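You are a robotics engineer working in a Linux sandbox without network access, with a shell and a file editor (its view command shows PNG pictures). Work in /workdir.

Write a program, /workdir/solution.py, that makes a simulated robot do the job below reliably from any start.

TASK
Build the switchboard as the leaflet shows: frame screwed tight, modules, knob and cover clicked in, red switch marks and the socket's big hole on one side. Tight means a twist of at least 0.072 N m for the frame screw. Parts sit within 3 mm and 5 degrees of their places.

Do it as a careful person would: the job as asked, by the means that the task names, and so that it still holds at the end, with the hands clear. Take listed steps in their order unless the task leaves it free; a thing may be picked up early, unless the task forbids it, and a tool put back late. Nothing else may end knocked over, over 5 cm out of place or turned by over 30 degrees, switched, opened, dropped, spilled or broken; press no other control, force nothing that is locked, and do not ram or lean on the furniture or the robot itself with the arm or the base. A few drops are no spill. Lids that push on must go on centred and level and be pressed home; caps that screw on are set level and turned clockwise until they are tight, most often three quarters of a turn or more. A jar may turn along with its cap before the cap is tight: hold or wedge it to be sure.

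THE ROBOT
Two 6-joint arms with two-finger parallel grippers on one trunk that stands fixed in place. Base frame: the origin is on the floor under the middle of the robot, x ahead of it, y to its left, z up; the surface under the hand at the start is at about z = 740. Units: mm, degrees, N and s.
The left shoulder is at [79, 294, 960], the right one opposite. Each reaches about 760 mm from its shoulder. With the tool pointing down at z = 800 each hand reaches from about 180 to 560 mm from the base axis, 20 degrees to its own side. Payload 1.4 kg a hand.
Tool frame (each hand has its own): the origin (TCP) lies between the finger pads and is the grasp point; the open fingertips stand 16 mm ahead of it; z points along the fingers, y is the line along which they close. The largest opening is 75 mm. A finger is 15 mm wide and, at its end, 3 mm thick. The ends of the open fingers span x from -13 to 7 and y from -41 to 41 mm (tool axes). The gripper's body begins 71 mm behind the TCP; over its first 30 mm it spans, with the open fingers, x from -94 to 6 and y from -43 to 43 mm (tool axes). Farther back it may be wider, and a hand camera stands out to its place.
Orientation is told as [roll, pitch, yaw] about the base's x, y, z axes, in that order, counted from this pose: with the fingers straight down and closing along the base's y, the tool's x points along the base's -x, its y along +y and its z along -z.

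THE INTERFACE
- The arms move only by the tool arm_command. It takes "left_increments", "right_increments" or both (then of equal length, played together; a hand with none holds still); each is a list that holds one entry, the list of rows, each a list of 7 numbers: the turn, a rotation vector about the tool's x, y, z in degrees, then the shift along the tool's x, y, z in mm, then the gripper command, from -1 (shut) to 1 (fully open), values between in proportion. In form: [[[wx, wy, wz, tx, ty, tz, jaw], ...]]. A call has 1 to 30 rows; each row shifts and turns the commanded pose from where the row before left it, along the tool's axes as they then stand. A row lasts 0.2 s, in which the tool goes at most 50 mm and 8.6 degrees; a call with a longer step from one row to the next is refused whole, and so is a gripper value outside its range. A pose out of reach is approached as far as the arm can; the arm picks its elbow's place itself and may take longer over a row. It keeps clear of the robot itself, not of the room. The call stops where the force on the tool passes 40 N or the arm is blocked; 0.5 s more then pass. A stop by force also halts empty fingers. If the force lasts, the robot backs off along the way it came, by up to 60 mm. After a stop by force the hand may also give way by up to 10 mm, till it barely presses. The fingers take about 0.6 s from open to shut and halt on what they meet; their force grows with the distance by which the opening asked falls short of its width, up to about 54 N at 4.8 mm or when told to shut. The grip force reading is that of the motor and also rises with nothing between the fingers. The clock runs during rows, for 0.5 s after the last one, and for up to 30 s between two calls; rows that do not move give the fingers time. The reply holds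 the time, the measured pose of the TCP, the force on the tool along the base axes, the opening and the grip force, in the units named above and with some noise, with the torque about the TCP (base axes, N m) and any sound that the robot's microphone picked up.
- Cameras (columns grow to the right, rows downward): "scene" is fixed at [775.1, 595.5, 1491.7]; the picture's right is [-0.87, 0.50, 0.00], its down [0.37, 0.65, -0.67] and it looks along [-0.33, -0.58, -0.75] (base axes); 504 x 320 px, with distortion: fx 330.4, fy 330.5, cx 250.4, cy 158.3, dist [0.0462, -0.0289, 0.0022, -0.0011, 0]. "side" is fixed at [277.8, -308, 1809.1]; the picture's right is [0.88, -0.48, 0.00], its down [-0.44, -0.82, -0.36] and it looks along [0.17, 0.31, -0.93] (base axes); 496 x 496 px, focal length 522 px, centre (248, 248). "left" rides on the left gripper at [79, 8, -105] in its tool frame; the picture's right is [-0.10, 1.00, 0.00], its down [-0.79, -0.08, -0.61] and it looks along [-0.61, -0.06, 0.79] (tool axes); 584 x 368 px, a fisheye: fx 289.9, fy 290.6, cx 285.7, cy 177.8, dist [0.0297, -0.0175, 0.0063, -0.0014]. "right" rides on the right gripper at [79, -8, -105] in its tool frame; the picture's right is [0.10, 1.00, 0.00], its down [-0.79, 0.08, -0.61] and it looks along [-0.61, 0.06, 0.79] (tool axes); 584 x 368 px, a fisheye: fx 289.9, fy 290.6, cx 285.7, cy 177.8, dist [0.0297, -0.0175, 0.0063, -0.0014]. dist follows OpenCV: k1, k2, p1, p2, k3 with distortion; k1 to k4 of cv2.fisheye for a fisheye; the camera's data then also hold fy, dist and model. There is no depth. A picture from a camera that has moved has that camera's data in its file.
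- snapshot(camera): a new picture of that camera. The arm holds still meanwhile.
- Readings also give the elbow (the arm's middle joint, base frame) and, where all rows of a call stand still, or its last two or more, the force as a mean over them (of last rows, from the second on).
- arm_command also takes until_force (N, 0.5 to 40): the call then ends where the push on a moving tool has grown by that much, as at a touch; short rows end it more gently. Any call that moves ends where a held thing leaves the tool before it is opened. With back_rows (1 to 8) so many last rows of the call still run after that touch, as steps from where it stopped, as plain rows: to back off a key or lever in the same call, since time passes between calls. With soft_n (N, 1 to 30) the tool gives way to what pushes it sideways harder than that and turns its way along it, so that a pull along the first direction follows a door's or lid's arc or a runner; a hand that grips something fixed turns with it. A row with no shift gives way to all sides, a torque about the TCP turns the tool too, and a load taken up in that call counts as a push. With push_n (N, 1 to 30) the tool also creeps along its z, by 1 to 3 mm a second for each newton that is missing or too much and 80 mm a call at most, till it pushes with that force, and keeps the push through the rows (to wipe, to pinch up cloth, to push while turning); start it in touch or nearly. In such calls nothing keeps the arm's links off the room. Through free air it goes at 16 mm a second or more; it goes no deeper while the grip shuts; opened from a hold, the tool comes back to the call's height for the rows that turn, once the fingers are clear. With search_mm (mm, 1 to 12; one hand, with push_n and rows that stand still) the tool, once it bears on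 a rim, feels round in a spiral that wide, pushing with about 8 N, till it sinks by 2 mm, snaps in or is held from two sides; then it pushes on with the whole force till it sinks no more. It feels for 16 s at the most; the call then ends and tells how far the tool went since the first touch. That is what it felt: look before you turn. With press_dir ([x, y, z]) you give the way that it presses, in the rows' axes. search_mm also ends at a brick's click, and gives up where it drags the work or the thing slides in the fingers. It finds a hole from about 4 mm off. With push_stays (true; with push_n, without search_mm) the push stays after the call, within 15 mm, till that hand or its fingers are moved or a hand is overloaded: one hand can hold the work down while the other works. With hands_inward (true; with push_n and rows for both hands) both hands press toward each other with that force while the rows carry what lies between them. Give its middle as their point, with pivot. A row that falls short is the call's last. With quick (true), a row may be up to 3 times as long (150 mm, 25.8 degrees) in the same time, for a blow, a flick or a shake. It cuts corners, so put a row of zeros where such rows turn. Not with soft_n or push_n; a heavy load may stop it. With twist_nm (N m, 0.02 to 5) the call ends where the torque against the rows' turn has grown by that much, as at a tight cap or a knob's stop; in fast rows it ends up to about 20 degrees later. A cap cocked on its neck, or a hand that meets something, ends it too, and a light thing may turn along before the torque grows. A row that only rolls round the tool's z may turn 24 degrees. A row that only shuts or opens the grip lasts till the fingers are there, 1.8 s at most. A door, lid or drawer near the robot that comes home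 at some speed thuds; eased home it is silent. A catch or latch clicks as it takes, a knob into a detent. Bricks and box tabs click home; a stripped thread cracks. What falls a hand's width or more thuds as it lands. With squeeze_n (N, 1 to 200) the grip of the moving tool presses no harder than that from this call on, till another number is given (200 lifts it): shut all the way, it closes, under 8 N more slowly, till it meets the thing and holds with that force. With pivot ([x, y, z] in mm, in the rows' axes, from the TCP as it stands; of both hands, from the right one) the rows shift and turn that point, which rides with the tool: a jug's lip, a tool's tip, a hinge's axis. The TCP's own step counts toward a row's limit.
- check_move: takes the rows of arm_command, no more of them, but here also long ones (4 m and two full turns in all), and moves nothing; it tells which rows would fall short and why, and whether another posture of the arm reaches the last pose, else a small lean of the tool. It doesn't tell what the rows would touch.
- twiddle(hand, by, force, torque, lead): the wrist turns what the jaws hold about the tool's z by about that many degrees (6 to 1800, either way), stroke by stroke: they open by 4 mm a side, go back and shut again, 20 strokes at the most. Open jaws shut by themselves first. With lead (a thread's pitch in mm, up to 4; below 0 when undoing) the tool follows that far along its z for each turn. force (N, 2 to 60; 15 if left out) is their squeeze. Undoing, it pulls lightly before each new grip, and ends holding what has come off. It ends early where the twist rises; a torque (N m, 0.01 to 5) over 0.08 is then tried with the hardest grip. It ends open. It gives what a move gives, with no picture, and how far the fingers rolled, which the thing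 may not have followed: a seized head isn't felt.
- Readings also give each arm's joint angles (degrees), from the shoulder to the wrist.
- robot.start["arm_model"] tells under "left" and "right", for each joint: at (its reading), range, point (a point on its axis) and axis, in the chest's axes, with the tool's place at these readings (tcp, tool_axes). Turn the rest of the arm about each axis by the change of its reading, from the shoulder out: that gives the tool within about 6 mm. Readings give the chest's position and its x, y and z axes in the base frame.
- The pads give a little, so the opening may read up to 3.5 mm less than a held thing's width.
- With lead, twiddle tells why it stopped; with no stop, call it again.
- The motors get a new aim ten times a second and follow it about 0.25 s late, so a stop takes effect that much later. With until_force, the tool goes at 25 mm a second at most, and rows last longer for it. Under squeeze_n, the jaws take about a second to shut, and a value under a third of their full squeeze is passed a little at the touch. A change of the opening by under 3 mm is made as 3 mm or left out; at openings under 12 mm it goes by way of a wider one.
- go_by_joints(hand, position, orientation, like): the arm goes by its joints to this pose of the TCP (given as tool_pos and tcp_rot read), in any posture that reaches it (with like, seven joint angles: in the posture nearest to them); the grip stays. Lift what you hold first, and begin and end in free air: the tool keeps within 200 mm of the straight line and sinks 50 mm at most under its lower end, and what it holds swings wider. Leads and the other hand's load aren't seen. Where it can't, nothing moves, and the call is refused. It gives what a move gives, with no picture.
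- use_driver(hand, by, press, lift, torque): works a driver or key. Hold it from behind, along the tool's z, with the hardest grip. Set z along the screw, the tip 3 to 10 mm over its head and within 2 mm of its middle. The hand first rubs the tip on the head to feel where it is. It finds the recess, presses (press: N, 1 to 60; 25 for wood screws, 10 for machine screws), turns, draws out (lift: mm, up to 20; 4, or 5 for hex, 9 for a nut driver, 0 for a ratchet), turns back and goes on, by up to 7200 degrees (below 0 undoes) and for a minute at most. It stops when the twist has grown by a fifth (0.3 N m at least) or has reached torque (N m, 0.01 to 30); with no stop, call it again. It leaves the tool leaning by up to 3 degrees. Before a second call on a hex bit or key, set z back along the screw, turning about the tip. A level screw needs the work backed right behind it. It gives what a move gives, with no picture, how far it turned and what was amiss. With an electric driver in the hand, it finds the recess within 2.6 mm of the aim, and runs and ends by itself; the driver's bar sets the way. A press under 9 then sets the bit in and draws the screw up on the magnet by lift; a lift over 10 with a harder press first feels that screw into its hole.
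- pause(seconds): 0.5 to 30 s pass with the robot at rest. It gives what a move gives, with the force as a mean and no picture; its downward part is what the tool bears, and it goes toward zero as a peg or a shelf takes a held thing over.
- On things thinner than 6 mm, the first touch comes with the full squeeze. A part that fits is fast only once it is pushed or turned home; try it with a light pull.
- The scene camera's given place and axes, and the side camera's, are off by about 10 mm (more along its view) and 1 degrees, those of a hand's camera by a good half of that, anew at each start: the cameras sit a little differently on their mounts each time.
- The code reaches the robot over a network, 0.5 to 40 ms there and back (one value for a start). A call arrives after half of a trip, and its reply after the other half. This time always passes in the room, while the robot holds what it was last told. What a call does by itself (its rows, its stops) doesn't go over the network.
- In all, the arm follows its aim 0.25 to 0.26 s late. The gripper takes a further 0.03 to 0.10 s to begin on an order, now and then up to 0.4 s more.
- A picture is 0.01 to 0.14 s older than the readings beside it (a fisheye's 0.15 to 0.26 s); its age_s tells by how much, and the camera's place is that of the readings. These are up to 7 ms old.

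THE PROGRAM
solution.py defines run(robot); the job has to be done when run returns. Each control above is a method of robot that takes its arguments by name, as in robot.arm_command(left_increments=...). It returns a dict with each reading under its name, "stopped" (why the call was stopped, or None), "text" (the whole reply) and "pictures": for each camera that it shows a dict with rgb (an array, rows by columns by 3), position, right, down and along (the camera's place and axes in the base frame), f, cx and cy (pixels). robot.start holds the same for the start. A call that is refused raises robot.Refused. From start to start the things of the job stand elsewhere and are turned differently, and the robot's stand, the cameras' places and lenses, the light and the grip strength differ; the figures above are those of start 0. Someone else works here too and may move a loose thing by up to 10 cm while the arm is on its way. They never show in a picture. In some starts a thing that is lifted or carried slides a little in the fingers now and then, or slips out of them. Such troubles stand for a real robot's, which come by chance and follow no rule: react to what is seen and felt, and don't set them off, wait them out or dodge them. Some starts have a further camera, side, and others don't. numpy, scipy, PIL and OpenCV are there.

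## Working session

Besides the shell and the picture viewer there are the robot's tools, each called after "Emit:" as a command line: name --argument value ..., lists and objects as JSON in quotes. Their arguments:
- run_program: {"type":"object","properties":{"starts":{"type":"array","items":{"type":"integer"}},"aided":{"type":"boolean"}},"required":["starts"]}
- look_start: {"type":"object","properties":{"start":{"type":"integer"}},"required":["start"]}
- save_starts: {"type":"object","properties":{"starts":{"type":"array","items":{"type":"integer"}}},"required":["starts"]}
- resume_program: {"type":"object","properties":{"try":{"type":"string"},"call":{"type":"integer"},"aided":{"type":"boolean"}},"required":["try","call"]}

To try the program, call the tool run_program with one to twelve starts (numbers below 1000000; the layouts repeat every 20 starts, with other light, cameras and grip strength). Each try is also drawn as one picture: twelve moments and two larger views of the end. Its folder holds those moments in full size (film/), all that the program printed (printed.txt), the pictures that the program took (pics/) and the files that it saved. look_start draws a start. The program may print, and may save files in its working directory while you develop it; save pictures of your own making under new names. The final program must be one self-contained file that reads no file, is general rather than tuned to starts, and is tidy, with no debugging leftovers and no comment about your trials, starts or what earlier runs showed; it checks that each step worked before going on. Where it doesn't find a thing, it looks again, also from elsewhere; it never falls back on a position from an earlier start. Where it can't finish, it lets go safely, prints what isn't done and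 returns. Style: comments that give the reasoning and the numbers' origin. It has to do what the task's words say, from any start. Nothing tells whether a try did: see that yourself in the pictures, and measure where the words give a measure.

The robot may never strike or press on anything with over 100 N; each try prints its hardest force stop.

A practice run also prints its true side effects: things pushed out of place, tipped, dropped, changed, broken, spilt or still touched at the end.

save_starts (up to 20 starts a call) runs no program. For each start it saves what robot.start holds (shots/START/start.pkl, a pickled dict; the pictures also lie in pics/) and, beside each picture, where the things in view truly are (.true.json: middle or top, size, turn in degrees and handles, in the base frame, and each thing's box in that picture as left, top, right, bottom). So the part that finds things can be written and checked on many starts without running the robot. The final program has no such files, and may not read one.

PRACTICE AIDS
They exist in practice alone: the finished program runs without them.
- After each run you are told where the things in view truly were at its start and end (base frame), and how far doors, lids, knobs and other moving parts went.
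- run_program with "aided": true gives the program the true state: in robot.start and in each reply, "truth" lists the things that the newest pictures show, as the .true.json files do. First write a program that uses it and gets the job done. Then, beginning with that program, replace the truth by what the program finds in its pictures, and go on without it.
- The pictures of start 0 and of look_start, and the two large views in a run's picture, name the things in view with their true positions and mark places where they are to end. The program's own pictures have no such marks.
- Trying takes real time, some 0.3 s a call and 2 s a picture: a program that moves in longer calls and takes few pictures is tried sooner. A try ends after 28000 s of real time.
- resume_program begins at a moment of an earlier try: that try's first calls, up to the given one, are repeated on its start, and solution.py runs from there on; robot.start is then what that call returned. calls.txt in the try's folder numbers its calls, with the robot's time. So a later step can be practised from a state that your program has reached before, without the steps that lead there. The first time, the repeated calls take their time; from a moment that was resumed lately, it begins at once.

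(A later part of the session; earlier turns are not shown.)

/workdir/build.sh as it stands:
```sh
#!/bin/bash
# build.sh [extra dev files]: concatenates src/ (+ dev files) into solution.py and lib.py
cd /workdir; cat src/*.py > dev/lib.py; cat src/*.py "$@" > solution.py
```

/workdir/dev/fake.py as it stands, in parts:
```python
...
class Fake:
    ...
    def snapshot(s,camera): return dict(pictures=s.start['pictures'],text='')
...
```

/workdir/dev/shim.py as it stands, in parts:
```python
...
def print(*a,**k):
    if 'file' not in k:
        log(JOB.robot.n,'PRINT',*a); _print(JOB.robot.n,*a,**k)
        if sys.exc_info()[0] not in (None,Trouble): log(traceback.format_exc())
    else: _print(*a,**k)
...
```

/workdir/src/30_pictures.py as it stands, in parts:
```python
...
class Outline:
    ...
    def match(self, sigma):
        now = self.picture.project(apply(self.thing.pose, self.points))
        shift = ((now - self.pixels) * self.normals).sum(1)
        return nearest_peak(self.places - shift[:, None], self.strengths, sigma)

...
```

Emit:
run_program --starts '[105,106,107,108]'

```text
start 105: the program ran to its end; ended at 1587 s after 1203 calls; force stops 1, the hardest at 40 N; side effects: none; picture: runs/037_start105/film.png
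truly, at the start (base frame, mm): module frame middle [575.0, -75.0, 763.0], turned -90.0 degrees; fuse module middle [460.0, 145.0, 765.0], turned -90.0 degrees; indicator module middle [460.0, 265.0, 765.0], turned -90.0 degrees; switch module middle [550.0, 145.0, 765.0], turned -90.0 degrees; switch module middle [550.0, 205.0, 765.0], turned -90.0 degrees; switch module middle [550.0, 265.0, 765.0], turned -90.0 degrees; switch module middle [640.0, 205.0, 765.0], turned -90.0 degrees; bell module middle [460.0, 205.0, 765.0], turned -90.0 degrees; dimmer module middle [460.0, -310.0, 768.0], turned -90.0 degrees; socket module middle [460.0, -395.0, 763.0], turned -90.0 degrees; dimmer knob middle [545.0, -310.0, 756.0], turned -90.0 degrees; cover plate middle [680.0, -75.0, 763.0], turned -90.0 degrees; switchboard case middle [470.0, -75.0, 768.0], turned -90.0 degrees; yellow t-shirt middle [549.0, 492.0, 772.0], its own corners (two of the hem, then the upper outer ends) [[545.0, 571.0, 741.0], [553.0, 499.0, 741.0], [451.0, 443.0, 741.0], [626.0, 547.0, 741.0]], the middle of its top edge [526.0, 408.0, 745.0], 20% lying open; switchboard board middle [570.0, -75.0, 749.0], turned -90.0 degrees
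truly, at the end (base frame, mm): module frame middle [470.0, -73.0, 787.0], turned -90.0 degrees; frame screw middle [470.0, -222.0, 785.0], turned -31.0 degrees; fuse module middle [471.0, 52.0, 789.0], turned -90.0 degrees; indicator module middle [471.0, 27.0, 789.0], turned -90.0 degrees; switch module middle [471.0, 2.0, 790.0], turned -90.0 degrees; switch module middle [471.0, -23.0, 790.0], turned -90.0 degrees; switch module middle [471.0, -73.0, 789.0], turned -90.0 degrees; switch module middle [471.0, -48.0, 790.0], turned -90.0 degrees; bell module middle [470.0, -98.0, 789.0], turned -90.0 degrees; dimmer module middle [470.0, -136.0, 793.0], turned -90.0 degrees; socket module middle [470.0, -186.0, 788.0], turned -90.0 degrees; dimmer knob middle [470.0, -136.0, 811.0], turned -90.0 degrees; cover plate middle [470.0, -73.0, 798.0], turned -90.0 degrees; yellow t-shirt middle [549.0, 492.0, 772.0], its own corners (two of the hem, then the upper outer ends) [[545.0, 571.0, 741.0], [553.0, 499.0, 741.0], [451.0, 443.0, 741.0], [626.0, 547.0, 741.0]], the middle of its top edge [526.0, 408.0, 745.0], 20% lying open; switchboard case middle [471.0, -74.0, 768.0], turned -90.0 degrees; cross screwdriver middle [620.0, -410.0, 763.0], turned -180.0 degrees
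The switchboard is built.

start 106: the program ran to its end; ended at 1642 s after 1230 calls; force stops 0; side effects: none; picture: runs/037_start106/film.png
truly, at the start (base frame, mm): module frame middle [575.0, -75.0, 763.0], turned -90.0 degrees; fuse module middle [460.0, 145.0, 765.0], turned -90.0 degrees; indicator module middle [460.0, 265.0, 765.0], turned -90.0 degrees; switch module middle [550.0, 145.0, 765.0], turned -90.0 degrees; switch module middle [550.0, 205.0, 765.0], turned -90.0 degrees; switch module middle [550.0, 265.0, 765.0], turned -90.0 degrees; switch module middle [640.0, 205.0, 765.0], turned -90.0 degrees; bell module middle [460.0, 205.0, 765.0], turned -90.0 degrees; dimmer module middle [460.0, -310.0, 768.0], turned -90.0 degrees; socket module middle [460.0, -395.0, 763.0], turned -90.0 degrees; dimmer knob middle [545.0, -310.0, 756.0], turned -90.0 degrees; cover plate middle [680.0, -75.0, 763.0], turned -90.0 degrees; yellow t-shirt middle [549.0, 492.0, 772.0], its own corners (two of the hem, then the upper outer ends) [[545.0, 571.0, 741.0], [553.0, 499.0, 741.0], [451.0, 443.0, 741.0], [626.0, 547.0, 741.0]], the middle of its top edge [526.0, 408.0, 745.0], 20% lying open; cross screwdriver middle [620.0, -410.0, 763.0], turned -180.0 degrees
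truly, at the end (base frame, mm): module frame middle [471.0, -73.0, 787.0], turned -90.0 degrees; frame screw middle [470.0, -222.0, 785.0], turned -105.0 degrees; fuse module middle [472.0, 52.0, 789.0], turned -90.0 degrees; indicator module middle [472.0, 27.0, 789.0], turned -90.0 degrees; switch module middle [471.0, 2.0, 790.0], turned -90.0 degrees; switch module middle [471.0, -23.0, 789.0], turned -90.0 degrees; switch module middle [471.0, -73.0, 790.0], turned -90.0 degrees; switch module middle [471.0, -48.0, 789.0], turned -90.0 degrees; bell module middle [471.0, -98.0, 789.0], turned -90.0 degrees; dimmer module middle [471.0, -136.0, 793.0], turned -91.0 degrees; socket module middle [471.0, -186.0, 788.0], turned -90.0 degrees; dimmer knob middle [471.0, -136.0, 811.0], turned -91.0 degrees; cover plate middle [471.0, -73.0, 798.0], turned -90.0 degrees; switchboard case middle [470.0, -74.0, 768.0], turned -90.0 degrees; yellow t-shirt middle [549.0, 492.0, 772.0], its own corners (two of the hem, then the upper outer ends) [[545.0, 571.0, 741.0], [553.0, 499.0, 741.0], [451.0, 443.0, 741.0], [626.0, 547.0, 741.0]], the middle of its top edge [526.0, 408.0, 745.0], 20% lying open; cross screwdriver middle [620.0, -409.0, 763.0], turned -180.0 degrees
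The switchboard is built.

start 107: the program ran to its end; ended at 1668 s after 1244 calls; force stops 0; side effects: none; picture: runs/037_start107/film.png
truly, at the start (base frame, mm): module frame middle [575.0, -75.0, 763.0], turned -90.0 degrees; frame screw middle [625.0, -305.0, 759.0], turned -90.0 degrees; fuse module middle [460.0, 145.0, 765.0], turned -90.0 degrees; indicator module middle [460.0, 265.0, 765.0], turned -90.0 degrees; switch module middle [550.0, 145.0, 765.0], turned -90.0 degrees; switch module middle [550.0, 205.0, 765.0], turned -90.0 degrees; switch module middle [550.0, 265.0, 765.0], turned -90.0 degrees; switch module middle [640.0, 205.0, 765.0], turned -90.0 degrees; bell module middle [460.0, 205.0, 765.0], turned -90.0 degrees; dimmer module middle [460.0, -310.0, 768.0], turned -90.0 degrees; socket module middle [460.0, -395.0, 763.0], turned -90.0 degrees; dimmer knob middle [545.0, -310.0, 756.0], turned -90.0 degrees; cover plate middle [680.0, -75.0, 763.0], turned -90.0 degrees; switchboard case middle [470.0, -75.0, 768.0], turned -90.0 degrees; switchboard board middle [570.0, -75.0, 749.0], turned -90.0 degrees; yellow t-shirt middle [549.0, 492.0, 772.0], its own corners (two of the hem, then the upper outer ends) [[545.0, 571.0, 741.0], [553.0, 499.0, 741.0], [451.0, 443.0, 741.0], [626.0, 547.0, 741.0]], the middle of its top edge [526.0, 408.0, 745.0], 20% lying open
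truly, at the end (base frame, mm): module frame middle [471.0, -73.0, 787.0], turned -90.0 degrees; frame screw middle [470.0, -222.0, 785.0], turned -104.0 degrees; fuse module middle [472.0, 52.0, 789.0], turned -90.0 degrees; indicator module middle [472.0, 27.0, 789.0], turned -90.0 degrees; switch module middle [472.0, 2.0, 789.0], turned -90.0 degrees; switch module middle [472.0, -23.0, 789.0], turned -90.0 degrees; switch module middle [471.0, -73.0, 790.0], turned -90.0 degrees; switch module middle [471.0, -48.0, 790.0], turned -90.0 degrees; bell module middle [471.0, -98.0, 789.0], turned -90.0 degrees; dimmer module middle [471.0, -136.0, 793.0], turned -90.0 degrees; socket module middle [470.0, -186.0, 788.0], turned -90.0 degrees; dimmer knob middle [471.0, -136.0, 811.0], turned -90.0 degrees; cover plate middle [471.0, -73.0, 798.0], turned -90.0 degrees; switchboard case middle [470.0, -74.0, 768.0], turned -90.0 degrees; yellow t-shirt middle [549.0, 492.0, 772.0], its own corners (two of the hem, then the upper outer ends) [[545.0, 571.0, 741.0], [553.0, 499.0, 741.0], [451.0, 443.0, 741.0], [626.0, 547.0, 741.0]], the middle of its top edge [526.0, 408.0, 745.0], 20% lying open; cross screwdriver middle [620.0, -410.0, 763.0], turned 180.0 degrees
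Trouble with fitting the bell in slot 7: the bell is no longer where it was
The switchboard is built.

start 108: the program ran to its end; ended at 1697 s after 1279 calls; force stops 0; side effects: none; picture: runs/037_start108/film.png
truly, at the start (base frame, mm): module frame middle [575.0, -75.0, 763.0], turned -90.0 degrees; fuse module middle [460.0, 145.0, 765.0], turned -90.0 degrees; indicator module middle [460.0, 265.0, 765.0], turned -90.0 degrees; switch module middle [550.0, 145.0, 765.0], turned -90.0 degrees; switch module middle [550.0, 205.0, 765.0], turned -90.0 degrees; switch module middle [550.0, 265.0, 765.0], turned -90.0 degrees; switch module middle [640.0, 205.0, 765.0], turned -90.0 degrees; bell module middle [460.0, 205.0, 765.0], turned -90.0 degrees; dimmer module middle [460.0, -310.0, 768.0], turned -90.0 degrees; socket module middle [460.0, -395.0, 763.0], turned -90.0 degrees; dimmer knob middle [545.0, -310.0, 756.0], turned -90.0 degrees; cover plate middle [680.0, -75.0, 763.0], turned -90.0 degrees; yellow t-shirt middle [549.0, 492.0, 772.0], its own corners (two of the hem, then the upper outer ends) [[545.0, 571.0, 741.0], [553.0, 499.0, 741.0], [451.0, 443.0, 741.0], [626.0, 547.0, 741.0]], the middle of its top edge [526.0, 408.0, 745.0], 20% lying open; cross screwdriver middle [620.0, -410.0, 763.0], turned -180.0 degrees
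truly, at the end (base frame, mm): module frame middle [471.0, -74.0, 787.0], turned -90.0 degrees; frame screw middle [471.0, -222.0, 785.0], turned -75.0 degrees; fuse module middle [471.0, 51.0, 789.0], turned -90.0 degrees; indicator module middle [471.0, 26.0, 789.0], turned -90.0 degrees; switch module middle [471.0, 1.0, 790.0], turned -90.0 degrees; switch module middle [471.0, -24.0, 789.0], turned -90.0 degrees; switch module middle [472.0, -74.0, 790.0], turned -90.0 degrees; switch module middle [472.0, -49.0, 789.0], turned -90.0 degrees; bell module middle [471.0, -99.0, 789.0], turned -90.0 degrees; dimmer module middle [471.0, -136.0, 793.0], turned -90.0 degrees; socket module middle [471.0, -186.0, 788.0], turned -90.0 degrees; dimmer knob middle [471.0, -136.0, 811.0], turned -89.0 degrees; cover plate middle [471.0, -74.0, 798.0], turned -90.0 degrees; yellow t-shirt middle [549.0, 492.0, 772.0], its own corners (two of the hem, then the upper outer ends) [[545.0, 571.0, 741.0], [553.0, 499.0, 741.0], [451.0, 443.0, 741.0], [626.0, 547.0, 741.0]], the middle of its top edge [526.0, 408.0, 745.0], 20% lying open; switchboard case middle [471.0, -74.0, 768.0], turned -90.0 degrees; cross screwdriver middle [620.0, -410.0, 763.0], turned 180.0 degrees
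The switchboard is built.
```

```bash
cd /workdir; ls runs/037_start105; head -c 1200 runs/037_start105/calls.txt; echo; grep -nE "twist" runs/037_start105/calls.txt | cut -c1-220 | tail -22
```

```text
calls.txt
film
film.png
pics
printed.txt
solution.py
1 1.6 s arm_command
2 3.2 s arm_command
3 3.9 s arm_command
4 3.9 s snapshot
5 11.0 s arm_command
6 11.7 s arm_command
7 11.7 s snapshot
8 14.5 s arm_command
9 15.2 s arm_command
10 15.3 s snapshot
11 17.7 s arm_command
12 18.5 s arm_command
13 18.5 s snapshot
14 21.6 s arm_command
15 24.0 s arm_command
16 24.7 s arm_command
17 24.7 s snapshot
18 27.4 s arm_command
19 28.1 s arm_command
20 28.1 s snapshot
21 30.4 s arm_command
22 31.1 s arm_command
23 31.2 s snapshot
24 33.1 s arm_command
25 33.8 s arm_command
26 33.8 s snapshot
27 66.2 s arm_command
28 69.1 s arm_command
29 69.8 s arm_command
30 71.0 s arm_command
31 71.7 s arm_command
32 71.7 s snapshot
33 73.6 s arm_command
34 74.3 s arm_command
35 74.4 s snapshot
36 75.8 s arm_command
37 76.7 s arm_command
38 77.5 s arm_command
39 78.2 s arm_command
40 78.9 s arm_command
41 80.2 s arm_command
42 81.6 s arm_command
43 82.3 s arm_command
44 82.3 s snapshot
45 83.5 s arm_command
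46 84.9 s arm_command
47 85.6 s arm_command
48 86.8 s arm_command
49 87.5 s arm_command
50 87.5 s snapshot
51 89.0 s arm_command
52 89.8 s arm_command
53 89.8 s snapshot
54 90.8 s arm_command
55 91.6 s arm_command
56 92.3 s arm_command
57 93.0 s arm_comman
```

View /workdir/runs/037_start105/film.png

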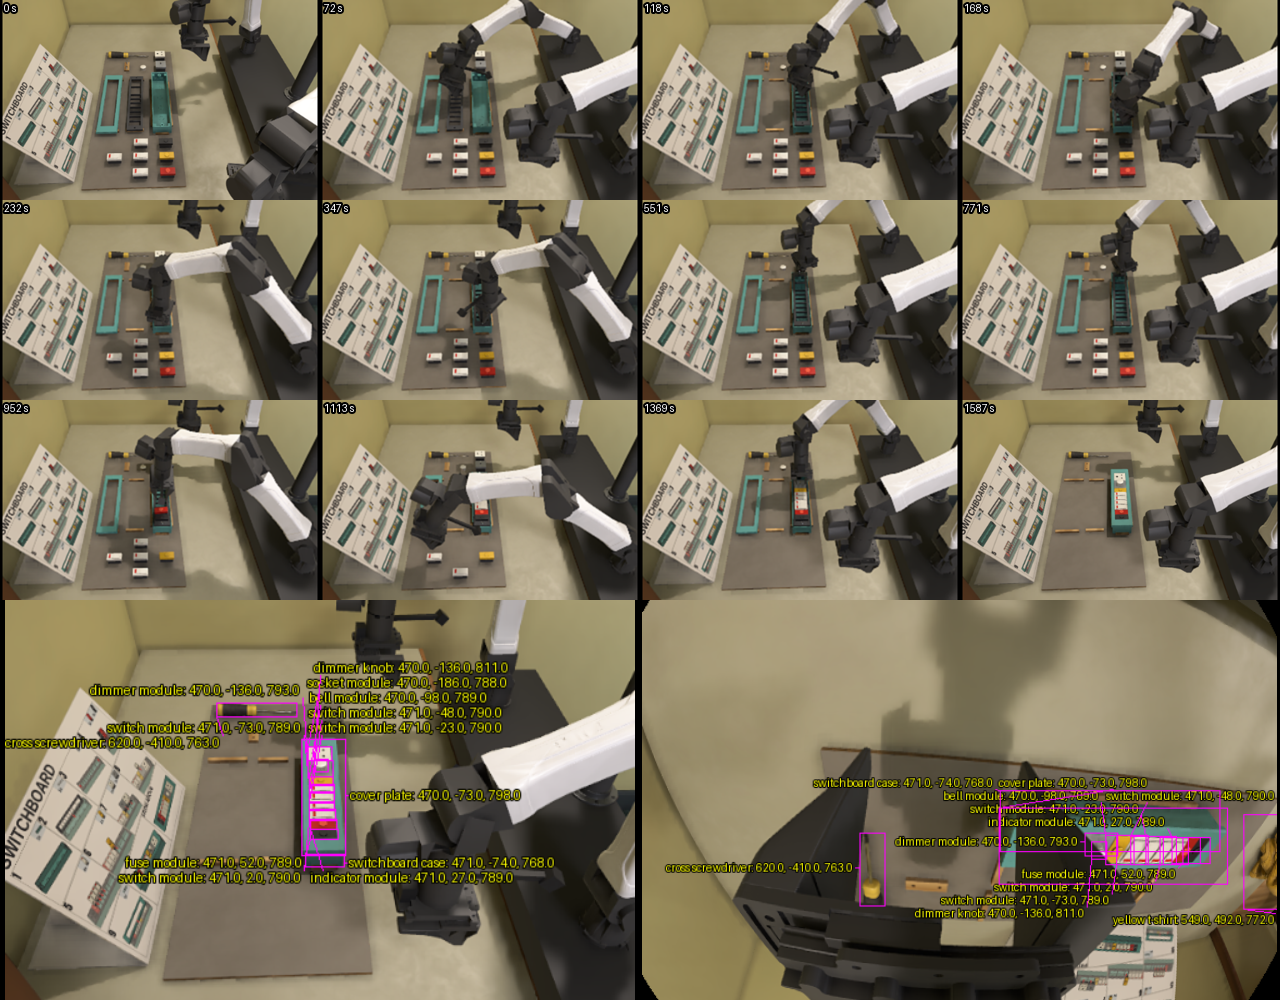

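```bash
cd /workdir && awk '{print $4,$5,$6,$7,$8,$9}' runs/037_start105/calls.txt | sort | uniq -c | sort -rn | head -5; cat > dev/strokes.py <<'E'
"strokes.py RUN...: stroke lengths from calls.txt (a stroke follows the grip call; long roll-backs are 6 s)"
import sys
for run in sys.argv[1:]:
    L=[l.split() for l in open(f'/workdir/runs/{run}/calls.txt')]
    t=[float(l[1]) for l in L]; d=[0]+[b-a for a,b in zip(t,t[1:])]
    print(run)
    snaps=[i for i,l in enumerate(L) if l[3]=='snapshot']
    for a,b in zip(snaps,snaps[1:]):
        if 150<a<640:
            seg=[round(x,1) for x in d[a+1:b]]
            extra=' '.join(' '.join(l[4:]) for l in L[a+1:b] if l[4:])
            print(' ',a+1,seg,extra[:60])
E
python3 dev/strokes.py 037_start105 | cut -c1-150 | head -64
```

```text
   1052 arm_command     
    151 snapshot     
037_start105
  166 [1.1, 2.0, 5.5, 0.8, 1.1, 0.7] 
  173 [4.4, 0.8] 
  176 [4.1, 0.8] 
  179 [1.5, 1.2, 0.8, 0.7, 1.2, 1.3, 10.7, 0.9, 1.3, 6.5, 0.7] 
  191 [1.1, 0.7, 1.4, 1.3, 10.7, 0.8, 1.3, 6.5, 0.7] 
  201 [1.0, 0.8, 1.5, 1.3, 11.1, 0.7, 1.4, 6.4, 0.8] 
  211 [0.9, 0.8, 1.3, 1.3, 11.1, 0.9, 1.3, 6.5, 0.7] 
  221 [1.0, 0.7, 1.4, 1.3, 8.8, 0.7, 1.3, 6.5, 0.7] 
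  231 [1.1, 0.7, 1.4, 1.3, 10.3, 0.8, 1.3, 6.5, 0.7] 
  241 [1.0, 0.8, 1.3, 1.3, 10.3, 0.8, 1.4, 6.4, 0.8] 
  251 [1.0, 0.7, 1.3, 1.4, 10.2, 0.8, 1.4, 6.4, 0.8] 
  261 [1.0, 0.7, 1.4, 1.7, 10.4, 0.8, 1.1, 6.6, 0.8] 
  271 [1.1, 0.7, 1.4, 1.3, 10.6, 0.8, 1.3, 6.5, 0.7] 
  281 [1.0, 0.7, 1.5, 1.4, 4.6, 1.1, 2.9, 0.7] 
  290 [1.1, 0.7, 1.6, 1.3, 3.5, 1.3, 1.2, 0.8] 
  299 [1.0, 0.7, 1.6, 1.3, 5.4, 0.8, 1.3, 1.9, 0.8] 
  309 [1.6, 0.8, 1.3, 1.1, 0.9, 0.8, 0.7, 0.7, 0.8, 1.3, 0.8, 1.3, 0.7] 
  323 [1.1, 3.3, 4.2, 0.7, 1.2, 0.7] 
  330 [4.0, 0.8] 
  333 [4.1, 0.7] 
  336 [1.5, 1.0, 0.7, 0.7, 1.2, 1.3, 10.7, 0.7, 1.3, 6.6, 0.7] 
  348 [1.2, 0.7, 1.4, 1.3, 10.3, 0.7, 1.3, 6.5, 0.7] 
  358 [1.0, 0.8, 1.3, 1.3, 10.3, 0.7, 1.4, 6.6, 0.7] 
  368 [1.0, 0.7, 1.4, 1.3, 10.3, 0.7, 1.3, 6.5, 0.7] 
  378 [1.1, 0.7, 1.4, 1.3, 10.2, 0.8, 1.3, 6.5, 0.7] 
  388 [1.0, 0.8, 1.3, 1.3, 11.5, 0.7, 1.3, 6.5, 0.7] 
  398 [1.0, 0.8, 1.3, 1.4, 10.6, 0.7, 1.4, 6.4, 0.7] 
  408 [1.1, 0.9, 1.4, 1.3, 10.2, 0.8, 1.3, 6.4, 0.8] 
  418 [1.0, 0.7, 1.3, 1.4, 10.2, 0.7, 1.4, 6.4, 0.7] 
  428 [1.0, 0.8, 1.3, 1.3, 11.1, 0.7, 1.4, 6.4, 0.7] 
  438 [0.9, 0.8, 1.3, 1.3, 4.7, 1.3, 2.8, 0.7] 
  447 [1.0, 0.7, 1.4, 1.3, 1.3, 1.4, 1.1, 0.7] 
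  456 [1.0, 0.8, 1.5, 1.4, 4.1, 0.9, 1.3, 1.8, 0.7] 
  466 [1.6, 0.7, 1.3, 1.1, 1.3, 0.7, 0.7, 0.8, 0.7, 1.3, 0.8, 1.4, 0.7] 
  480 [1.2, 4.7, 2.2, 0.7, 1.1, 0.8] 
  487 [2.0, 0.7] 
  490 [1.2, 0.8, 0.7, 0.7, 0.7, 1.4, 1.1, 0.7] 
  499 [1.5, 1.1, 0.8, 1.1, 0.7] 
  505 [1.3, 0.7] 
  508 [1.1, 0.8, 0.8, 0.8, 0.7, 0.8, 0.7, 0.7, 0.7, 0.8, 1.5, 1.3, 0.7] 
  522 [1.5, 4.0, 0.8, 1.1, 0.7] 
  528 [1.1, 0.7, 0.8, 0.7, 1.1, 1.1, 1.0, 0.9, 1.1, 1.2, 1.1, 1.1, 1.3, 1.6, 0.7] 
  544 [1.8, 3.9, 0.7, 1.0, 0.7] 
  550 [2.1, 0.7] 
  553 [1.2, 0.9, 1.0, 0.7, 0.8, 1.3, 1.3, 0.7] 
  562 [1.4, 2.1, 0.8, 1.1, 0.7] 
  568 [1.7, 0.7] 
  571 [1.1, 0.8, 0.7, 0.7, 0.8, 0.7, 0.7, 0.7, 0.8, 0.7, 1.3, 1.4, 0.7] 
  585 [1.2, 3.9, 0.8, 1.1, 0.7] 
  591 [1.1, 0.7, 0.8, 0.7, 1.4, 0.9, 1.1, 1.1, 1.0, 1.1, 1.1, 1.2, 1.5, 1.3, 0.7] 
  607 [1.9, 3.9, 0.8, 1.1, 0.7] 
  613 [1.9, 0.7] 
  616 [1.2, 0.9, 0.7, 0.8, 0.7, 1.3, 1.3, 0.8] 
  625 [1.5, 1.7, 0.9, 0.9, 0.8] 
  631 [1.7, 0.7] 
  634 [1.2, 0.7, 0.7, 0.8, 0.7, 0.9, 0.7, 0.8, 0.7, 0.7, 1.4, 1.3, 0.7] 
```

```bash
cd /workdir && sed -i 's/if 150<a<640:/if LO<a<HI:/; s/^for run in sys.argv\[1:\]:/LO,HI=map(int,sys.argv[1:3])\nfor run in sys.argv[3:]:/' dev/strokes.py && python3 dev/strokes.py 0 2000 037_start105 | awk '$1<166 || $1>640' | tr -d ',' | awk 'NF>11' | cut -c1-170; for r in 106 107 108; do echo $r; python3 dev/strokes.py 150 620 037_start$r | python3 -c "
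import sys,re
o=[]
for l in sys.stdin:
    m=re.match(r'\s+(\d+) \[(.*)\]',l)
    if m:
        s=[float(x) for x in m[2].split(',')]
        big=[x for x in s if x>2.5]
        if 8<=len(s)<=12 and s[-2]>1.0 and (len(big)==2 or o and o[-1][1]):
            k=-5 if s[-4]<1.0 else -4
            o.append((f'{m[1]}:{s[k]}/{s[-2]}',len(big)>=1))
print(' '.join(x for x,_ in o))"; done
```

```text
  53 [1.0 0.8 0.7 0.7 0.8 0.7 0.7 0.7 0.8 0.7 0.7 0.7 6.6 6.5 0.7 0.8 0.7 0.7 1.4 1.3 0.7] 
  102 [1.1 0.8 0.7 1.0 0.9 0.8 0.7 0.8 0.7 0.7 6.6 6.5 0.7 0.8 0.7 1.6 1.6 0.7] 
  148 [1.2 0.7 0.7 0.8 0.7 0.7 0.7 0.8 0.8 0.7 0.8 0.7 0.7 0.8 1.3 1.1 0.7] 
  655 [1.2 0.7 0.8 0.7 1.3 0.9 1.2 0.9 1.1 1.1 1.2 0.9 1.3 1.4 0.7] 
  699 [1.1 0.8 0.8 0.7 0.7 0.9 0.9 0.7 0.7 0.8 1.1 1.3 0.8] 
  720 [1.1 0.7 0.9 0.9 1.3 0.9 1.1 1.0 0.9 1.1 1.2 1.1 1.1 1.8 1.3 0.7] 
  765 [1.3 0.7 0.7 0.8 0.7 0.7 0.8 0.7 0.7 0.7 1.4 1.3 0.7] 
  786 [1.1 0.7 0.7 0.8 1.3 0.9 1.2 1.1 0.9 1.2 1.1 1.1 1.3 1.4 0.7] 
  830 [1.2 0.7 1.1 0.8 0.7 0.7 0.8 0.7 0.7 1.3 1.4 0.7] 
  850 [1.1 0.7 0.8 0.7 1.1 1.2 0.9 0.9 1.1 1.2 1.1 1.1 1.3 1.4 0.7] 
  894 [1.3 0.7 0.7 0.9 0.7 0.7 0.9 0.7 0.7 0.9 0.7 1.3 1.3 0.8] 
  916 [1.0 0.8 0.7 0.8 1.2 1.1 0.9 1.0 0.9 1.1 1.2 1.1 0.9 1.3 1.4 0.7] 
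  965 [1.2 0.8 0.7 0.7 0.8 0.8 0.7 0.7 0.9 0.7 0.7 0.8 1.3 1.1 0.8] 
  987 [1.4 0.7 0.8 0.7 1.1 1.0 1.1 1.1 1.2 1.1 1.1 1.1 1.6 1.3 0.7] 
  1030 [1.3 0.8 0.7 0.7 0.7 0.8 0.7 0.7 0.7 0.8 1.1 1.4 0.7] 
  1050 [1.5 0.7 0.7 0.8 1.1 1.1 1.1 1.2 1.1 1.1 1.4 1.3 0.7] 
  1091 [1.3 0.7 0.7 0.9 0.7 0.7 0.8 0.7 0.7 0.7 0.8 0.7 0.7 6.6 6.5 0.7 0.8 0.7 1.1 1.3 0.8] 
  1119 [1.4 0.8 0.7 0.7 1.1 1.2 1.1 1.1 1.2 1.1 1.1 1.5 1.4 0.7] 
  1184 [1.4 0.7 0.8 0.7 1.1 1.2 1.1 1.1 1.1 1.2 1.3 1.3 0.7] 
106
223:10.7/6.5 235:10.6/6.6 245:11.0/6.5 255:10.2/6.5 265:10.4/6.5 275:10.6/6.5 285:10.3/6.5 295:10.2/6.6 305:10.3/6.5 315:9.9/6.5 325:4.3/2.4 334:2.5/1.1 379:10.3/6.5 391:10.7/6.6 401:10.7/6.7 411:10.3/6.5 421:10.7/6.5 431:11.5/6.4 441:10.7/6.6 451:11.1/6.5 461:11.1/6.5 471:1.0/6.6 481:6.6/3.2 490:1.3/1.2
107
202:10.7/6.5 214:10.7/6.4 224:10.7/6.5 234:9.9/6.7 244:10.3/6.4 254:10.6/6.6 264:11.1/6.4 274:1.0/6.5 284:11.1/6.5 294:11.1/6.6 304:5.2/2.8 313:3.6/1.1 322:4.2/1.9 359:10.6/6.5 371:11.5/6.5 381:1.0/6.5 391:10.3/6.5 401:10.6/6.5 411:10.9/6.4 421:10.2/6.6 431:10.7/6.5 441:10.6/6.5 451:11.6/6.6 461:5.1/2.6 479:5.6/1.5 512:0.8/1.4
108
231:11.0/6.4 243:9.9/6.5 253:10.2/6.5 263:11.0/6.4 273:10.6/6.5 283:11.2/6.4 293:10.3/6.4 303:10.6/6.4 313:10.7/6.5 323:10.6/6.4 333:6.1/3.0 351:4.6/1.8 388:11.0/6.5 400:9.8/6.5 410:11.4/6.4 420:10.7/6.4 430:11.0/6.4 440:11.4/6.4 450:11.1/6.4 460:11.2/6.4 470:11.0/6.4 480:10.6/6.5 490:5.6/2.8 499:5.1/1.6 541:0.7/1.3
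```

```bash
cd /workdir && cat > solution.py <<'E'
def run(robot):
    print([l for l in robot.start['text'].split('\n') if not l.startswith(('left', 'right', 'chest', 'truth'))])
    for hand in 'right', 'left':
        r = robot.snapshot(camera=hand)
        tr = r.get('truth') or []
        tr = tr.get('things', tr) if isinstance(tr, dict) else tr
        print(hand, [(t['centre'], t['yaw'], t['foot_top_z']) for t in tr if t['name'] == 'frame screw'])
E
```

```text
(no output)
```

Emit:
resume_program --try "037_start105" --call 329 --aided true

```text
start 105: the program ran to its end; ended at 542 s after 2 calls; force stops 1, the hardest at 40 N; side effects: none; picture: runs/038_start105/film.png
truly, at the start (base frame, mm): module frame middle [575.0, -75.0, 763.0], turned -90.0 degrees; fuse module middle [460.0, 145.0, 765.0], turned -90.0 degrees; indicator module middle [460.0, 265.0, 765.0], turned -90.0 degrees; switch module middle [550.0, 145.0, 765.0], turned -90.0 degrees; switch module middle [550.0, 205.0, 765.0], turned -90.0 degrees; switch module middle [550.0, 265.0, 765.0], turned -90.0 degrees; switch module middle [640.0, 205.0, 765.0], turned -90.0 degrees; bell module middle [460.0, 205.0, 765.0], turned -90.0 degrees; dimmer module middle [460.0, -310.0, 768.0], turned -90.0 degrees; socket module middle [460.0, -395.0, 763.0], turned -90.0 degrees; dimmer knob middle [545.0, -310.0, 756.0], turned -90.0 degrees; cover plate middle [680.0, -75.0, 763.0], turned -90.0 degrees; switchboard case middle [470.0, -75.0, 768.0], turned -90.0 degrees; yellow t-shirt middle [549.0, 492.0, 772.0], its own corners (two of the hem, then the upper outer ends) [[545.0, 571.0, 741.0], [553.0, 499.0, 741.0], [451.0, 443.0, 741.0], [626.0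, 547.0, 741.0]], the middle of its top edge [526.0, 408.0, 745.0], 20% lying open; switchboard board middle [570.0, -75.0, 749.0], turned -90.0 degrees
truly, at the end (base frame, mm): module frame middle [470.0, -74.0, 787.0], turned -90.0 degrees; frame screw middle [469.0, -222.0, 790.0], turned -17.0 degrees; fuse module middle [460.0, 145.0, 765.0], turned -90.0 degrees; indicator module middle [460.0, 265.0, 765.0], turned -90.0 degrees; switch module middle [550.0, 145.0, 765.0], turned -90.0 degrees; switch module middle [550.0, 205.0, 765.0], turned -90.0 degrees; switch module middle [550.0, 265.0, 765.0], turned -90.0 degrees; switch module middle [640.0, 205.0, 765.0], turned -90.0 degrees; bell module middle [460.0, 205.0, 765.0], turned -90.0 degrees; dimmer module middle [460.0, -310.0, 768.0], turned -90.0 degrees; socket module middle [460.0, -395.0, 763.0], turned -90.0 degrees; dimmer knob middle [545.0, -310.0, 756.0], turned -90.0 degrees; cover plate middle [680.0, -75.0, 763.0], turned -90.0 degrees; switchboard case middle [469.0, -74.0, 768.0], turned -90.0 degrees; switchboard board middle [570.0, -75.0, 749.0], turned -90.0 degrees; cross screwdriver middle [620.0, -410.0, 763.0], turned -180.0 degrees
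['time_s: 542.0', 'stops so far: 1, the hardest at 40 N']
right [([469.0, -222.0, 790.0], -17.0, [779.0, 801.0])]
left [([469.0, -222.0, 790.0], -17.0, [779.0, 801.0])]
```

Emit:
resume_program --try "037_start105" --call 540 --aided true

```text
start 105: the program ran to its end; ended at 905 s after 2 calls; force stops 0; side effects: switch fuse0 is still touched; picture: runs/039_start105/film.png
truly, at the start (base frame, mm): module frame middle [575.0, -75.0, 763.0], turned -90.0 degrees; fuse module middle [460.0, 145.0, 765.0], turned -90.0 degrees; indicator module middle [460.0, 265.0, 765.0], turned -90.0 degrees; switch module middle [550.0, 145.0, 765.0], turned -90.0 degrees; switch module middle [550.0, 205.0, 765.0], turned -90.0 degrees; switch module middle [550.0, 265.0, 765.0], turned -90.0 degrees; switch module middle [640.0, 205.0, 765.0], turned -90.0 degrees; bell module middle [460.0, 205.0, 765.0], turned -90.0 degrees; dimmer module middle [460.0, -310.0, 768.0], turned -90.0 degrees; socket module middle [460.0, -395.0, 763.0], turned -90.0 degrees; dimmer knob middle [545.0, -310.0, 756.0], turned -90.0 degrees; cover plate middle [680.0, -75.0, 763.0], turned -90.0 degrees; switchboard case middle [470.0, -75.0, 768.0], turned -90.0 degrees; yellow t-shirt middle [549.0, 492.0, 772.0], its own corners (two of the hem, then the upper outer ends) [[545.0, 571.0, 741.0], [553.0, 499.0, 741.0], [451.0, 443.0, 741.0], [626.0, 547.0, 741.0]], the middle of its top edge [526.0, 408.0, 745.0], 20% lying open; switchboard board middle [570.0, -75.0, 749.0], turned -90.0 degrees
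truly, at the end (base frame, mm): module frame middle [469.0, -74.0, 787.0], turned -90.0 degrees; frame screw middle [470.0, 74.0, 785.0], turned -105.0 degrees; fuse module middle [470.0, 51.0, 789.0], turned -90.0 degrees; indicator module middle [460.0, 265.0, 765.0], turned -90.0 degrees; switch module middle [550.0, 145.0, 765.0], turned -90.0 degrees; switch module middle [550.0, 205.0, 765.0], turned -90.0 degrees; switch module middle [550.0, 265.0, 765.0], turned -90.0 degrees; switch module middle [640.0, 205.0, 765.0], turned -90.0 degrees; bell module middle [460.0, 205.0, 765.0], turned -90.0 degrees; dimmer module middle [460.0, -310.0, 768.0], turned -90.0 degrees; socket module middle [460.0, -395.0, 763.0], turned -90.0 degrees; cover plate middle [680.0, -75.0, 763.0], turned -90.0 degrees; switchboard case middle [470.0, -74.0, 768.0], turned -90.0 degrees; switchboard board middle [570.0, -75.0, 749.0], turned -90.0 degrees; cross screwdriver middle [620.0, -410.0, 763.0], turned -180.0 degrees; switchboard leaflet middle [864.0, 68.0, 873.0], turned -90.0 degrees
['time_s: 905.1', 'heard: snap', 'stops so far: 1, the hardest at 40 N']
right [([469.0, -222.0, 785.0], -31.0, [774.0, 796.0])]
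left [([470.0, 74.0, 785.0], -105.0, [774.0, 796.0])]
```

Emit:
resume_program --try "037_start108" --call 381 --aided true

```text
start 108: the program ran to its end; ended at 616 s after 2 calls; force stops 0; side effects: none; picture: runs/040_start108/film.png
truly, at the start (base frame, mm): module frame middle [575.0, -75.0, 763.0], turned -90.0 degrees; fuse module middle [460.0, 145.0, 765.0], turned -90.0 degrees; indicator module middle [460.0, 265.0, 765.0], turned -90.0 degrees; switch module middle [550.0, 145.0, 765.0], turned -90.0 degrees; switch module middle [550.0, 205.0, 765.0], turned -90.0 degrees; switch module middle [550.0, 265.0, 765.0], turned -90.0 degrees; switch module middle [640.0, 205.0, 765.0], turned -90.0 degrees; bell module middle [460.0, 205.0, 765.0], turned -90.0 degrees; dimmer module middle [460.0, -310.0, 768.0], turned -90.0 degrees; socket module middle [460.0, -395.0, 763.0], turned -90.0 degrees; dimmer knob middle [545.0, -310.0, 756.0], turned -90.0 degrees; cover plate middle [680.0, -75.0, 763.0], turned -90.0 degrees; yellow t-shirt middle [549.0, 492.0, 772.0], its own corners (two of the hem, then the upper outer ends) [[545.0, 571.0, 741.0], [553.0, 499.0, 741.0], [451.0, 443.0, 741.0], [626.0, 547.0, 741.0]], the middle of its top edge [526.0, 408.0, 745.0], 20% lying open; cross screwdriver middle [620.0, -410.0, 763.0], turned -180.0 degrees
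truly, at the end (base frame, mm): module frame middle [469.0, -74.0, 787.0], turned -90.0 degrees; frame screw middle [469.0, -222.0, 790.0], turned -64.0 degrees; fuse module middle [460.0, 145.0, 765.0], turned -90.0 degrees; indicator module middle [460.0, 265.0, 765.0], turned -90.0 degrees; switch module middle [550.0, 145.0, 765.0], turned -90.0 degrees; switch module middle [550.0, 205.0, 765.0], turned -90.0 degrees; switch module middle [550.0, 265.0, 765.0], turned -90.0 degrees; switch module middle [640.0, 205.0, 765.0], turned -90.0 degrees; bell module middle [460.0, 205.0, 765.0], turned -90.0 degrees; dimmer module middle [460.0, -310.0, 768.0], turned -90.0 degrees; socket module middle [460.0, -395.0, 763.0], turned -90.0 degrees; dimmer knob middle [545.0, -310.0, 756.0], turned -90.0 degrees; cover plate middle [680.0, -75.0, 763.0], turned -90.0 degrees; switchboard case middle [469.0, -74.0, 768.0], turned -90.0 degrees; switchboard board middle [570.0, -75.0, 749.0], turned -90.0 degrees; cross screwdriver middle [620.0, -410.0, 763.0], turned 180.0 degrees
['time_s: 615.5']
right [([469.0, -222.0, 790.0], -64.0, [779.0, 801.0])]
left [([469.0, -222.0, 790.0], -64.0, [779.0, 801.0])]
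```

Emit:
resume_program --try "037_start105" --call 225 --aided true

```text
start 105: the program ran to its end; ended at 339 s after 2 calls; force stops 1, the hardest at 40 N; side effects: switch screw0 is still touched; picture: runs/041_start105/film.png
truly, at the start (base frame, mm): module frame middle [575.0, -75.0, 763.0], turned -90.0 degrees; fuse module middle [460.0, 145.0, 765.0], turned -90.0 degrees; indicator module middle [460.0, 265.0, 765.0], turned -90.0 degrees; switch module middle [550.0, 145.0, 765.0], turned -90.0 degrees; switch module middle [550.0, 205.0, 765.0], turned -90.0 degrees; switch module middle [550.0, 265.0, 765.0], turned -90.0 degrees; switch module middle [640.0, 205.0, 765.0], turned -90.0 degrees; bell module middle [460.0, 205.0, 765.0], turned -90.0 degrees; dimmer module middle [460.0, -310.0, 768.0], turned -90.0 degrees; socket module middle [460.0, -395.0, 763.0], turned -90.0 degrees; dimmer knob middle [545.0, -310.0, 756.0], turned -90.0 degrees; cover plate middle [680.0, -75.0, 763.0], turned -90.0 degrees; switchboard case middle [470.0, -75.0, 768.0], turned -90.0 degrees; yellow t-shirt middle [549.0, 492.0, 772.0], its own corners (two of the hem, then the upper outer ends) [[545.0, 571.0, 741.0], [553.0, 499.0, 741.0], [451.0, 443.0, 741.0], [626.0, 547.0, 741.0]], the middle of its top edge [526.0, 408.0, 745.0], 20% lying open; switchboard board middle [570.0, -75.0, 749.0], turned -90.0 degrees
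truly, at the end (base frame, mm): module frame middle [469.0, -74.0, 787.0], turned -90.0 degrees; frame screw middle [469.0, 74.0, 788.0], turned 154.0 degrees; fuse module middle [460.0, 145.0, 765.0], turned -90.0 degrees; indicator module middle [460.0, 265.0, 765.0], turned -90.0 degrees; switch module middle [550.0, 145.0, 765.0], turned -90.0 degrees; switch module middle [550.0, 205.0, 765.0], turned -90.0 degrees; switch module middle [550.0, 265.0, 765.0], turned -90.0 degrees; switch module middle [640.0, 205.0, 765.0], turned -90.0 degrees; bell module middle [460.0, 205.0, 765.0], turned -90.0 degrees; dimmer module middle [460.0, -310.0, 768.0], turned -90.0 degrees; socket module middle [460.0, -395.0, 763.0], turned -90.0 degrees; dimmer knob middle [545.0, -310.0, 756.0], turned -90.0 degrees; cover plate middle [680.0, -75.0, 763.0], turned -90.0 degrees; switchboard case middle [469.0, -74.0, 768.0], turned -90.0 degrees; switchboard board middle [570.0, -75.0, 749.0], turned -90.0 degrees; cross screwdriver middle [620.0, -410.0, 763.0], turned -180.0 degrees
['time_s: 338.6', 'stops so far: 1, the hardest at 40 N']
right [([469.0, 74.0, 788.0], 154.0, [777.0, 799.0])]
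left [([469.0, 74.0, 788.0], 154.0, [777.0, 799.0])]
```

```bash
cd /workdir && python3 dev/strokes.py 24 166 037_start105 | tr -d ','; sed -n 221,229p runs/037_start105/calls.txt
```

```text
037_start105
  26 [32.4 2.9 0.7 1.2 0.7] 
  32 [1.9 0.7] 
  35 [1.4 0.9 0.8 0.7 0.7 1.3 1.4 0.7] 
  44 [1.2 1.4 0.7 1.2 0.7] 
  50 [1.5 0.8] 
  53 [1.0 0.8 0.7 0.7 0.8 0.7 0.7 0.7 0.8 0.7 0.7 0.7 6.6 6.5 0.7 0.8 0.7 0.7 1.4 1.3 0.7] 
  75 [2.1 2.3 0.7 1.2 0.7] 
  81 [1.7 0.7] 
  84 [1.1 0.9 0.8 0.7 0.7 1.4 1.3 0.7] 
  93 [1.1 3.2 0.7 1.1 0.8] 
  99 [1.4 0.7] 
  102 [1.1 0.8 0.7 1.0 0.9 0.8 0.7 0.8 0.7 0.7 6.6 6.5 0.7 0.8 0.7 1.6 1.6 0.7] 
  121 [2.0 3.3 0.7 1.2 0.7] 
  127 [1.7 0.7] 
  130 [1.1 0.9 0.8 0.7 0.7 1.8 1.3 0.7] 
  139 [1.3 1.9 0.8 0.9 0.7] 
  145 [1.6 0.7] 
  148 [1.2 0.7 0.7 0.8 0.7 0.7 0.7 0.8 0.8 0.7 0.8 0.7 0.7 0.8 1.3 1.1 0.7] 
  166 [1.1 2.0 5.5 0.8 1.1 0.7] 
221 334.2 s snapshot
222 335.2 s arm_command
223 335.9 s arm_command
224 337.3 s arm_command
225 338.6 s arm_command
226 347.4 s arm_command
227 348.1 s arm_command
228 349.4 s arm_command
229 355.9 s arm_command
```

Emit:
resume_program --try "037_start105" --call 114 --aided true

```text
start 105: the program ran to its end; ended at 166 s after 2 calls; force stops 0; side effects: switch screw0 is still touched; picture: runs/042_start105/film.png
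truly, at the start (base frame, mm): module frame middle [575.0, -75.0, 763.0], turned -90.0 degrees; fuse module middle [460.0, 145.0, 765.0], turned -90.0 degrees; indicator module middle [460.0, 265.0, 765.0], turned -90.0 degrees; switch module middle [550.0, 145.0, 765.0], turned -90.0 degrees; switch module middle [550.0, 205.0, 765.0], turned -90.0 degrees; switch module middle [550.0, 265.0, 765.0], turned -90.0 degrees; switch module middle [640.0, 205.0, 765.0], turned -90.0 degrees; bell module middle [460.0, 205.0, 765.0], turned -90.0 degrees; dimmer module middle [460.0, -310.0, 768.0], turned -90.0 degrees; socket module middle [460.0, -395.0, 763.0], turned -90.0 degrees; dimmer knob middle [545.0, -310.0, 756.0], turned -90.0 degrees; cover plate middle [680.0, -75.0, 763.0], turned -90.0 degrees; switchboard case middle [470.0, -75.0, 768.0], turned -90.0 degrees; yellow t-shirt middle [549.0, 492.0, 772.0], its own corners (two of the hem, then the upper outer ends) [[545.0, 571.0, 741.0], [553.0, 499.0, 741.0], [451.0, 443.0, 741.0], [626.0, 547.0, 741.0]], the middle of its top edge [526.0, 408.0, 745.0], 20% lying open; switchboard board middle [570.0, -75.0, 749.0], turned -90.0 degrees
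truly, at the end (base frame, mm): module frame middle [469.0, -76.0, 787.0], turned -90.0 degrees; frame screw middle [467.0, 71.0, 796.0], turned -90.0 degrees; frame screw middle [625.0, -345.0, 759.0], turned -90.0 degrees; fuse module middle [460.0, 145.0, 765.0], turned -90.0 degrees; indicator module middle [460.0, 265.0, 765.0], turned -90.0 degrees; switch module middle [550.0, 145.0, 765.0], turned -90.0 degrees; switch module middle [550.0, 205.0, 765.0], turned -90.0 degrees; switch module middle [550.0, 265.0, 765.0], turned -90.0 degrees; switch module middle [640.0, 205.0, 765.0], turned -90.0 degrees; bell module middle [460.0, 205.0, 765.0], turned -90.0 degrees; dimmer module middle [460.0, -310.0, 768.0], turned -90.0 degrees; socket module middle [460.0, -395.0, 763.0], turned -90.0 degrees; dimmer knob middle [545.0, -310.0, 756.0], turned -90.0 degrees; cover plate middle [680.0, -75.0, 763.0], turned -90.0 degrees; switchboard case middle [469.0, -75.0, 768.0], turned -90.0 degrees; switchboard board middle [570.0, -75.0, 749.0], turned -90.0 degrees
['time_s: 165.5']
right [([467.0, 71.0, 796.0], -90.0, [784.0, 807.0]), ([625.0, -345.0, 759.0], -90.0, [748.0, 770.0])]
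left [([467.0, 71.0, 796.0], -90.0, [784.0, 807.0]), ([625.0, -345.0, 759.0], -90.0, [748.0, 770.0])]
```

Emit:
resume_program --try "037_start105" --call 118 --aided true

```text
start 105: the program ran to its end; ended at 170 s after 2 calls; force stops 0; side effects: none; picture: runs/043_start105/film.png
truly, at the start (base frame, mm): module frame middle [575.0, -75.0, 763.0], turned -90.0 degrees; fuse module middle [460.0, 145.0, 765.0], turned -90.0 degrees; indicator module middle [460.0, 265.0, 765.0], turned -90.0 degrees; switch module middle [550.0, 145.0, 765.0], turned -90.0 degrees; switch module middle [550.0, 205.0, 765.0], turned -90.0 degrees; switch module middle [550.0, 265.0, 765.0], turned -90.0 degrees; switch module middle [640.0, 205.0, 765.0], turned -90.0 degrees; bell module middle [460.0, 205.0, 765.0], turned -90.0 degrees; dimmer module middle [460.0, -310.0, 768.0], turned -90.0 degrees; socket module middle [460.0, -395.0, 763.0], turned -90.0 degrees; dimmer knob middle [545.0, -310.0, 756.0], turned -90.0 degrees; cover plate middle [680.0, -75.0, 763.0], turned -90.0 degrees; switchboard case middle [470.0, -75.0, 768.0], turned -90.0 degrees; yellow t-shirt middle [549.0, 492.0, 772.0], its own corners (two of the hem, then the upper outer ends) [[545.0, 571.0, 741.0], [553.0, 499.0, 741.0], [451.0, 443.0, 741.0], [626.0, 547.0, 741.0]], the middle of its top edge [526.0, 408.0, 745.0], 20% lying open; switchboard board middle [570.0, -75.0, 749.0], turned -90.0 degrees
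truly, at the end (base frame, mm): module frame middle [470.0, -74.0, 787.0], turned -90.0 degrees; frame screw middle [471.0, 73.0, 790.0], turned -89.0 degrees; frame screw middle [625.0, -345.0, 759.0], turned -90.0 degrees; fuse module middle [460.0, 145.0, 765.0], turned -90.0 degrees; indicator module middle [460.0, 265.0, 765.0], turned -90.0 degrees; switch module middle [550.0, 145.0, 765.0], turned -90.0 degrees; switch module middle [550.0, 205.0, 765.0], turned -90.0 degrees; switch module middle [550.0, 265.0, 765.0], turned -90.0 degrees; switch module middle [640.0, 205.0, 765.0], turned -90.0 degrees; bell module middle [460.0, 205.0, 765.0], turned -90.0 degrees; dimmer module middle [460.0, -310.0, 768.0], turned -90.0 degrees; socket module middle [460.0, -395.0, 763.0], turned -90.0 degrees; dimmer knob middle [545.0, -310.0, 756.0], turned -90.0 degrees; cover plate middle [680.0, -75.0, 763.0], turned -90.0 degrees; switchboard case middle [470.0, -75.0, 768.0], turned -90.0 degrees; switchboard board middle [570.0, -75.0, 749.0], turned -90.0 degrees
['time_s: 170.4']
right [([471.0, 73.0, 790.0], -89.0, [779.0, 801.0]), ([625.0, -345.0, 759.0], -90.0, [748.0, 770.0])]
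left [([471.0, 73.0, 790.0], -89.0, [779.0, 801.0]), ([625.0, -345.0, 759.0], -90.0, [748.0, 770.0])]
```

Emit:
resume_program --try "037_start105" --call 185 --aided true

```text
start 105: the program ran to its end; ended at 240 s after 2 calls; force stops 1, the hardest at 40 N; side effects: switch screw0 is still touched; picture: runs/044_start105/film.png
truly, at the start (base frame, mm): module frame middle [575.0, -75.0, 763.0], turned -90.0 degrees; fuse module middle [460.0, 145.0, 765.0], turned -90.0 degrees; indicator module middle [460.0, 265.0, 765.0], turned -90.0 degrees; switch module middle [550.0, 145.0, 765.0], turned -90.0 degrees; switch module middle [550.0, 205.0, 765.0], turned -90.0 degrees; switch module middle [550.0, 265.0, 765.0], turned -90.0 degrees; switch module middle [640.0, 205.0, 765.0], turned -90.0 degrees; bell module middle [460.0, 205.0, 765.0], turned -90.0 degrees; dimmer module middle [460.0, -310.0, 768.0], turned -90.0 degrees; socket module middle [460.0, -395.0, 763.0], turned -90.0 degrees; dimmer knob middle [545.0, -310.0, 756.0], turned -90.0 degrees; cover plate middle [680.0, -75.0, 763.0], turned -90.0 degrees; switchboard case middle [470.0, -75.0, 768.0], turned -90.0 degrees; yellow t-shirt middle [549.0, 492.0, 772.0], its own corners (two of the hem, then the upper outer ends) [[545.0, 571.0, 741.0], [553.0, 499.0, 741.0], [451.0, 443.0, 741.0], [626.0, 547.0, 741.0]], the middle of its top edge [526.0, 408.0, 745.0], 20% lying open; switchboard board middle [570.0, -75.0, 749.0], turned -90.0 degrees
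truly, at the end (base frame, mm): module frame middle [470.0, -75.0, 787.0], turned -90.0 degrees; frame screw middle [470.0, 73.0, 790.0], turned -89.0 degrees; fuse module middle [460.0, 145.0, 765.0], turned -90.0 degrees; indicator module middle [460.0, 265.0, 765.0], turned -90.0 degrees; switch module middle [550.0, 145.0, 765.0], turned -90.0 degrees; switch module middle [550.0, 205.0, 765.0], turned -90.0 degrees; switch module middle [550.0, 265.0, 765.0], turned -90.0 degrees; switch module middle [640.0, 205.0, 765.0], turned -90.0 degrees; bell module middle [460.0, 205.0, 765.0], turned -90.0 degrees; dimmer module middle [460.0, -310.0, 768.0], turned -90.0 degrees; socket module middle [460.0, -395.0, 763.0], turned -90.0 degrees; dimmer knob middle [545.0, -310.0, 756.0], turned -90.0 degrees; cover plate middle [680.0, -75.0, 763.0], turned -90.0 degrees; switchboard case middle [470.0, -75.0, 768.0], turned -90.0 degrees; switchboard board middle [570.0, -75.0, 749.0], turned -90.0 degrees; cross screwdriver middle [620.0, -410.0, 763.0], turned -180.0 degrees
['time_s: 239.8', 'stops so far: 1, the hardest at 40 N']
right [([470.0, 73.0, 790.0], -89.0, [779.0, 801.0]), ([471.0, -222.0, 790.0], 90.0, [778.0, 802.0])]
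left [([470.0, 73.0, 790.0], -89.0, [779.0, 801.0])]
```

```bash
cd /workdir && cat > solution.py <<'E'
def run(robot):
    print([l for l in robot.start['text'].split('\n') if not l.startswith(('left', 'chest', 'truth'))])
E
```

```text
(no output)
```

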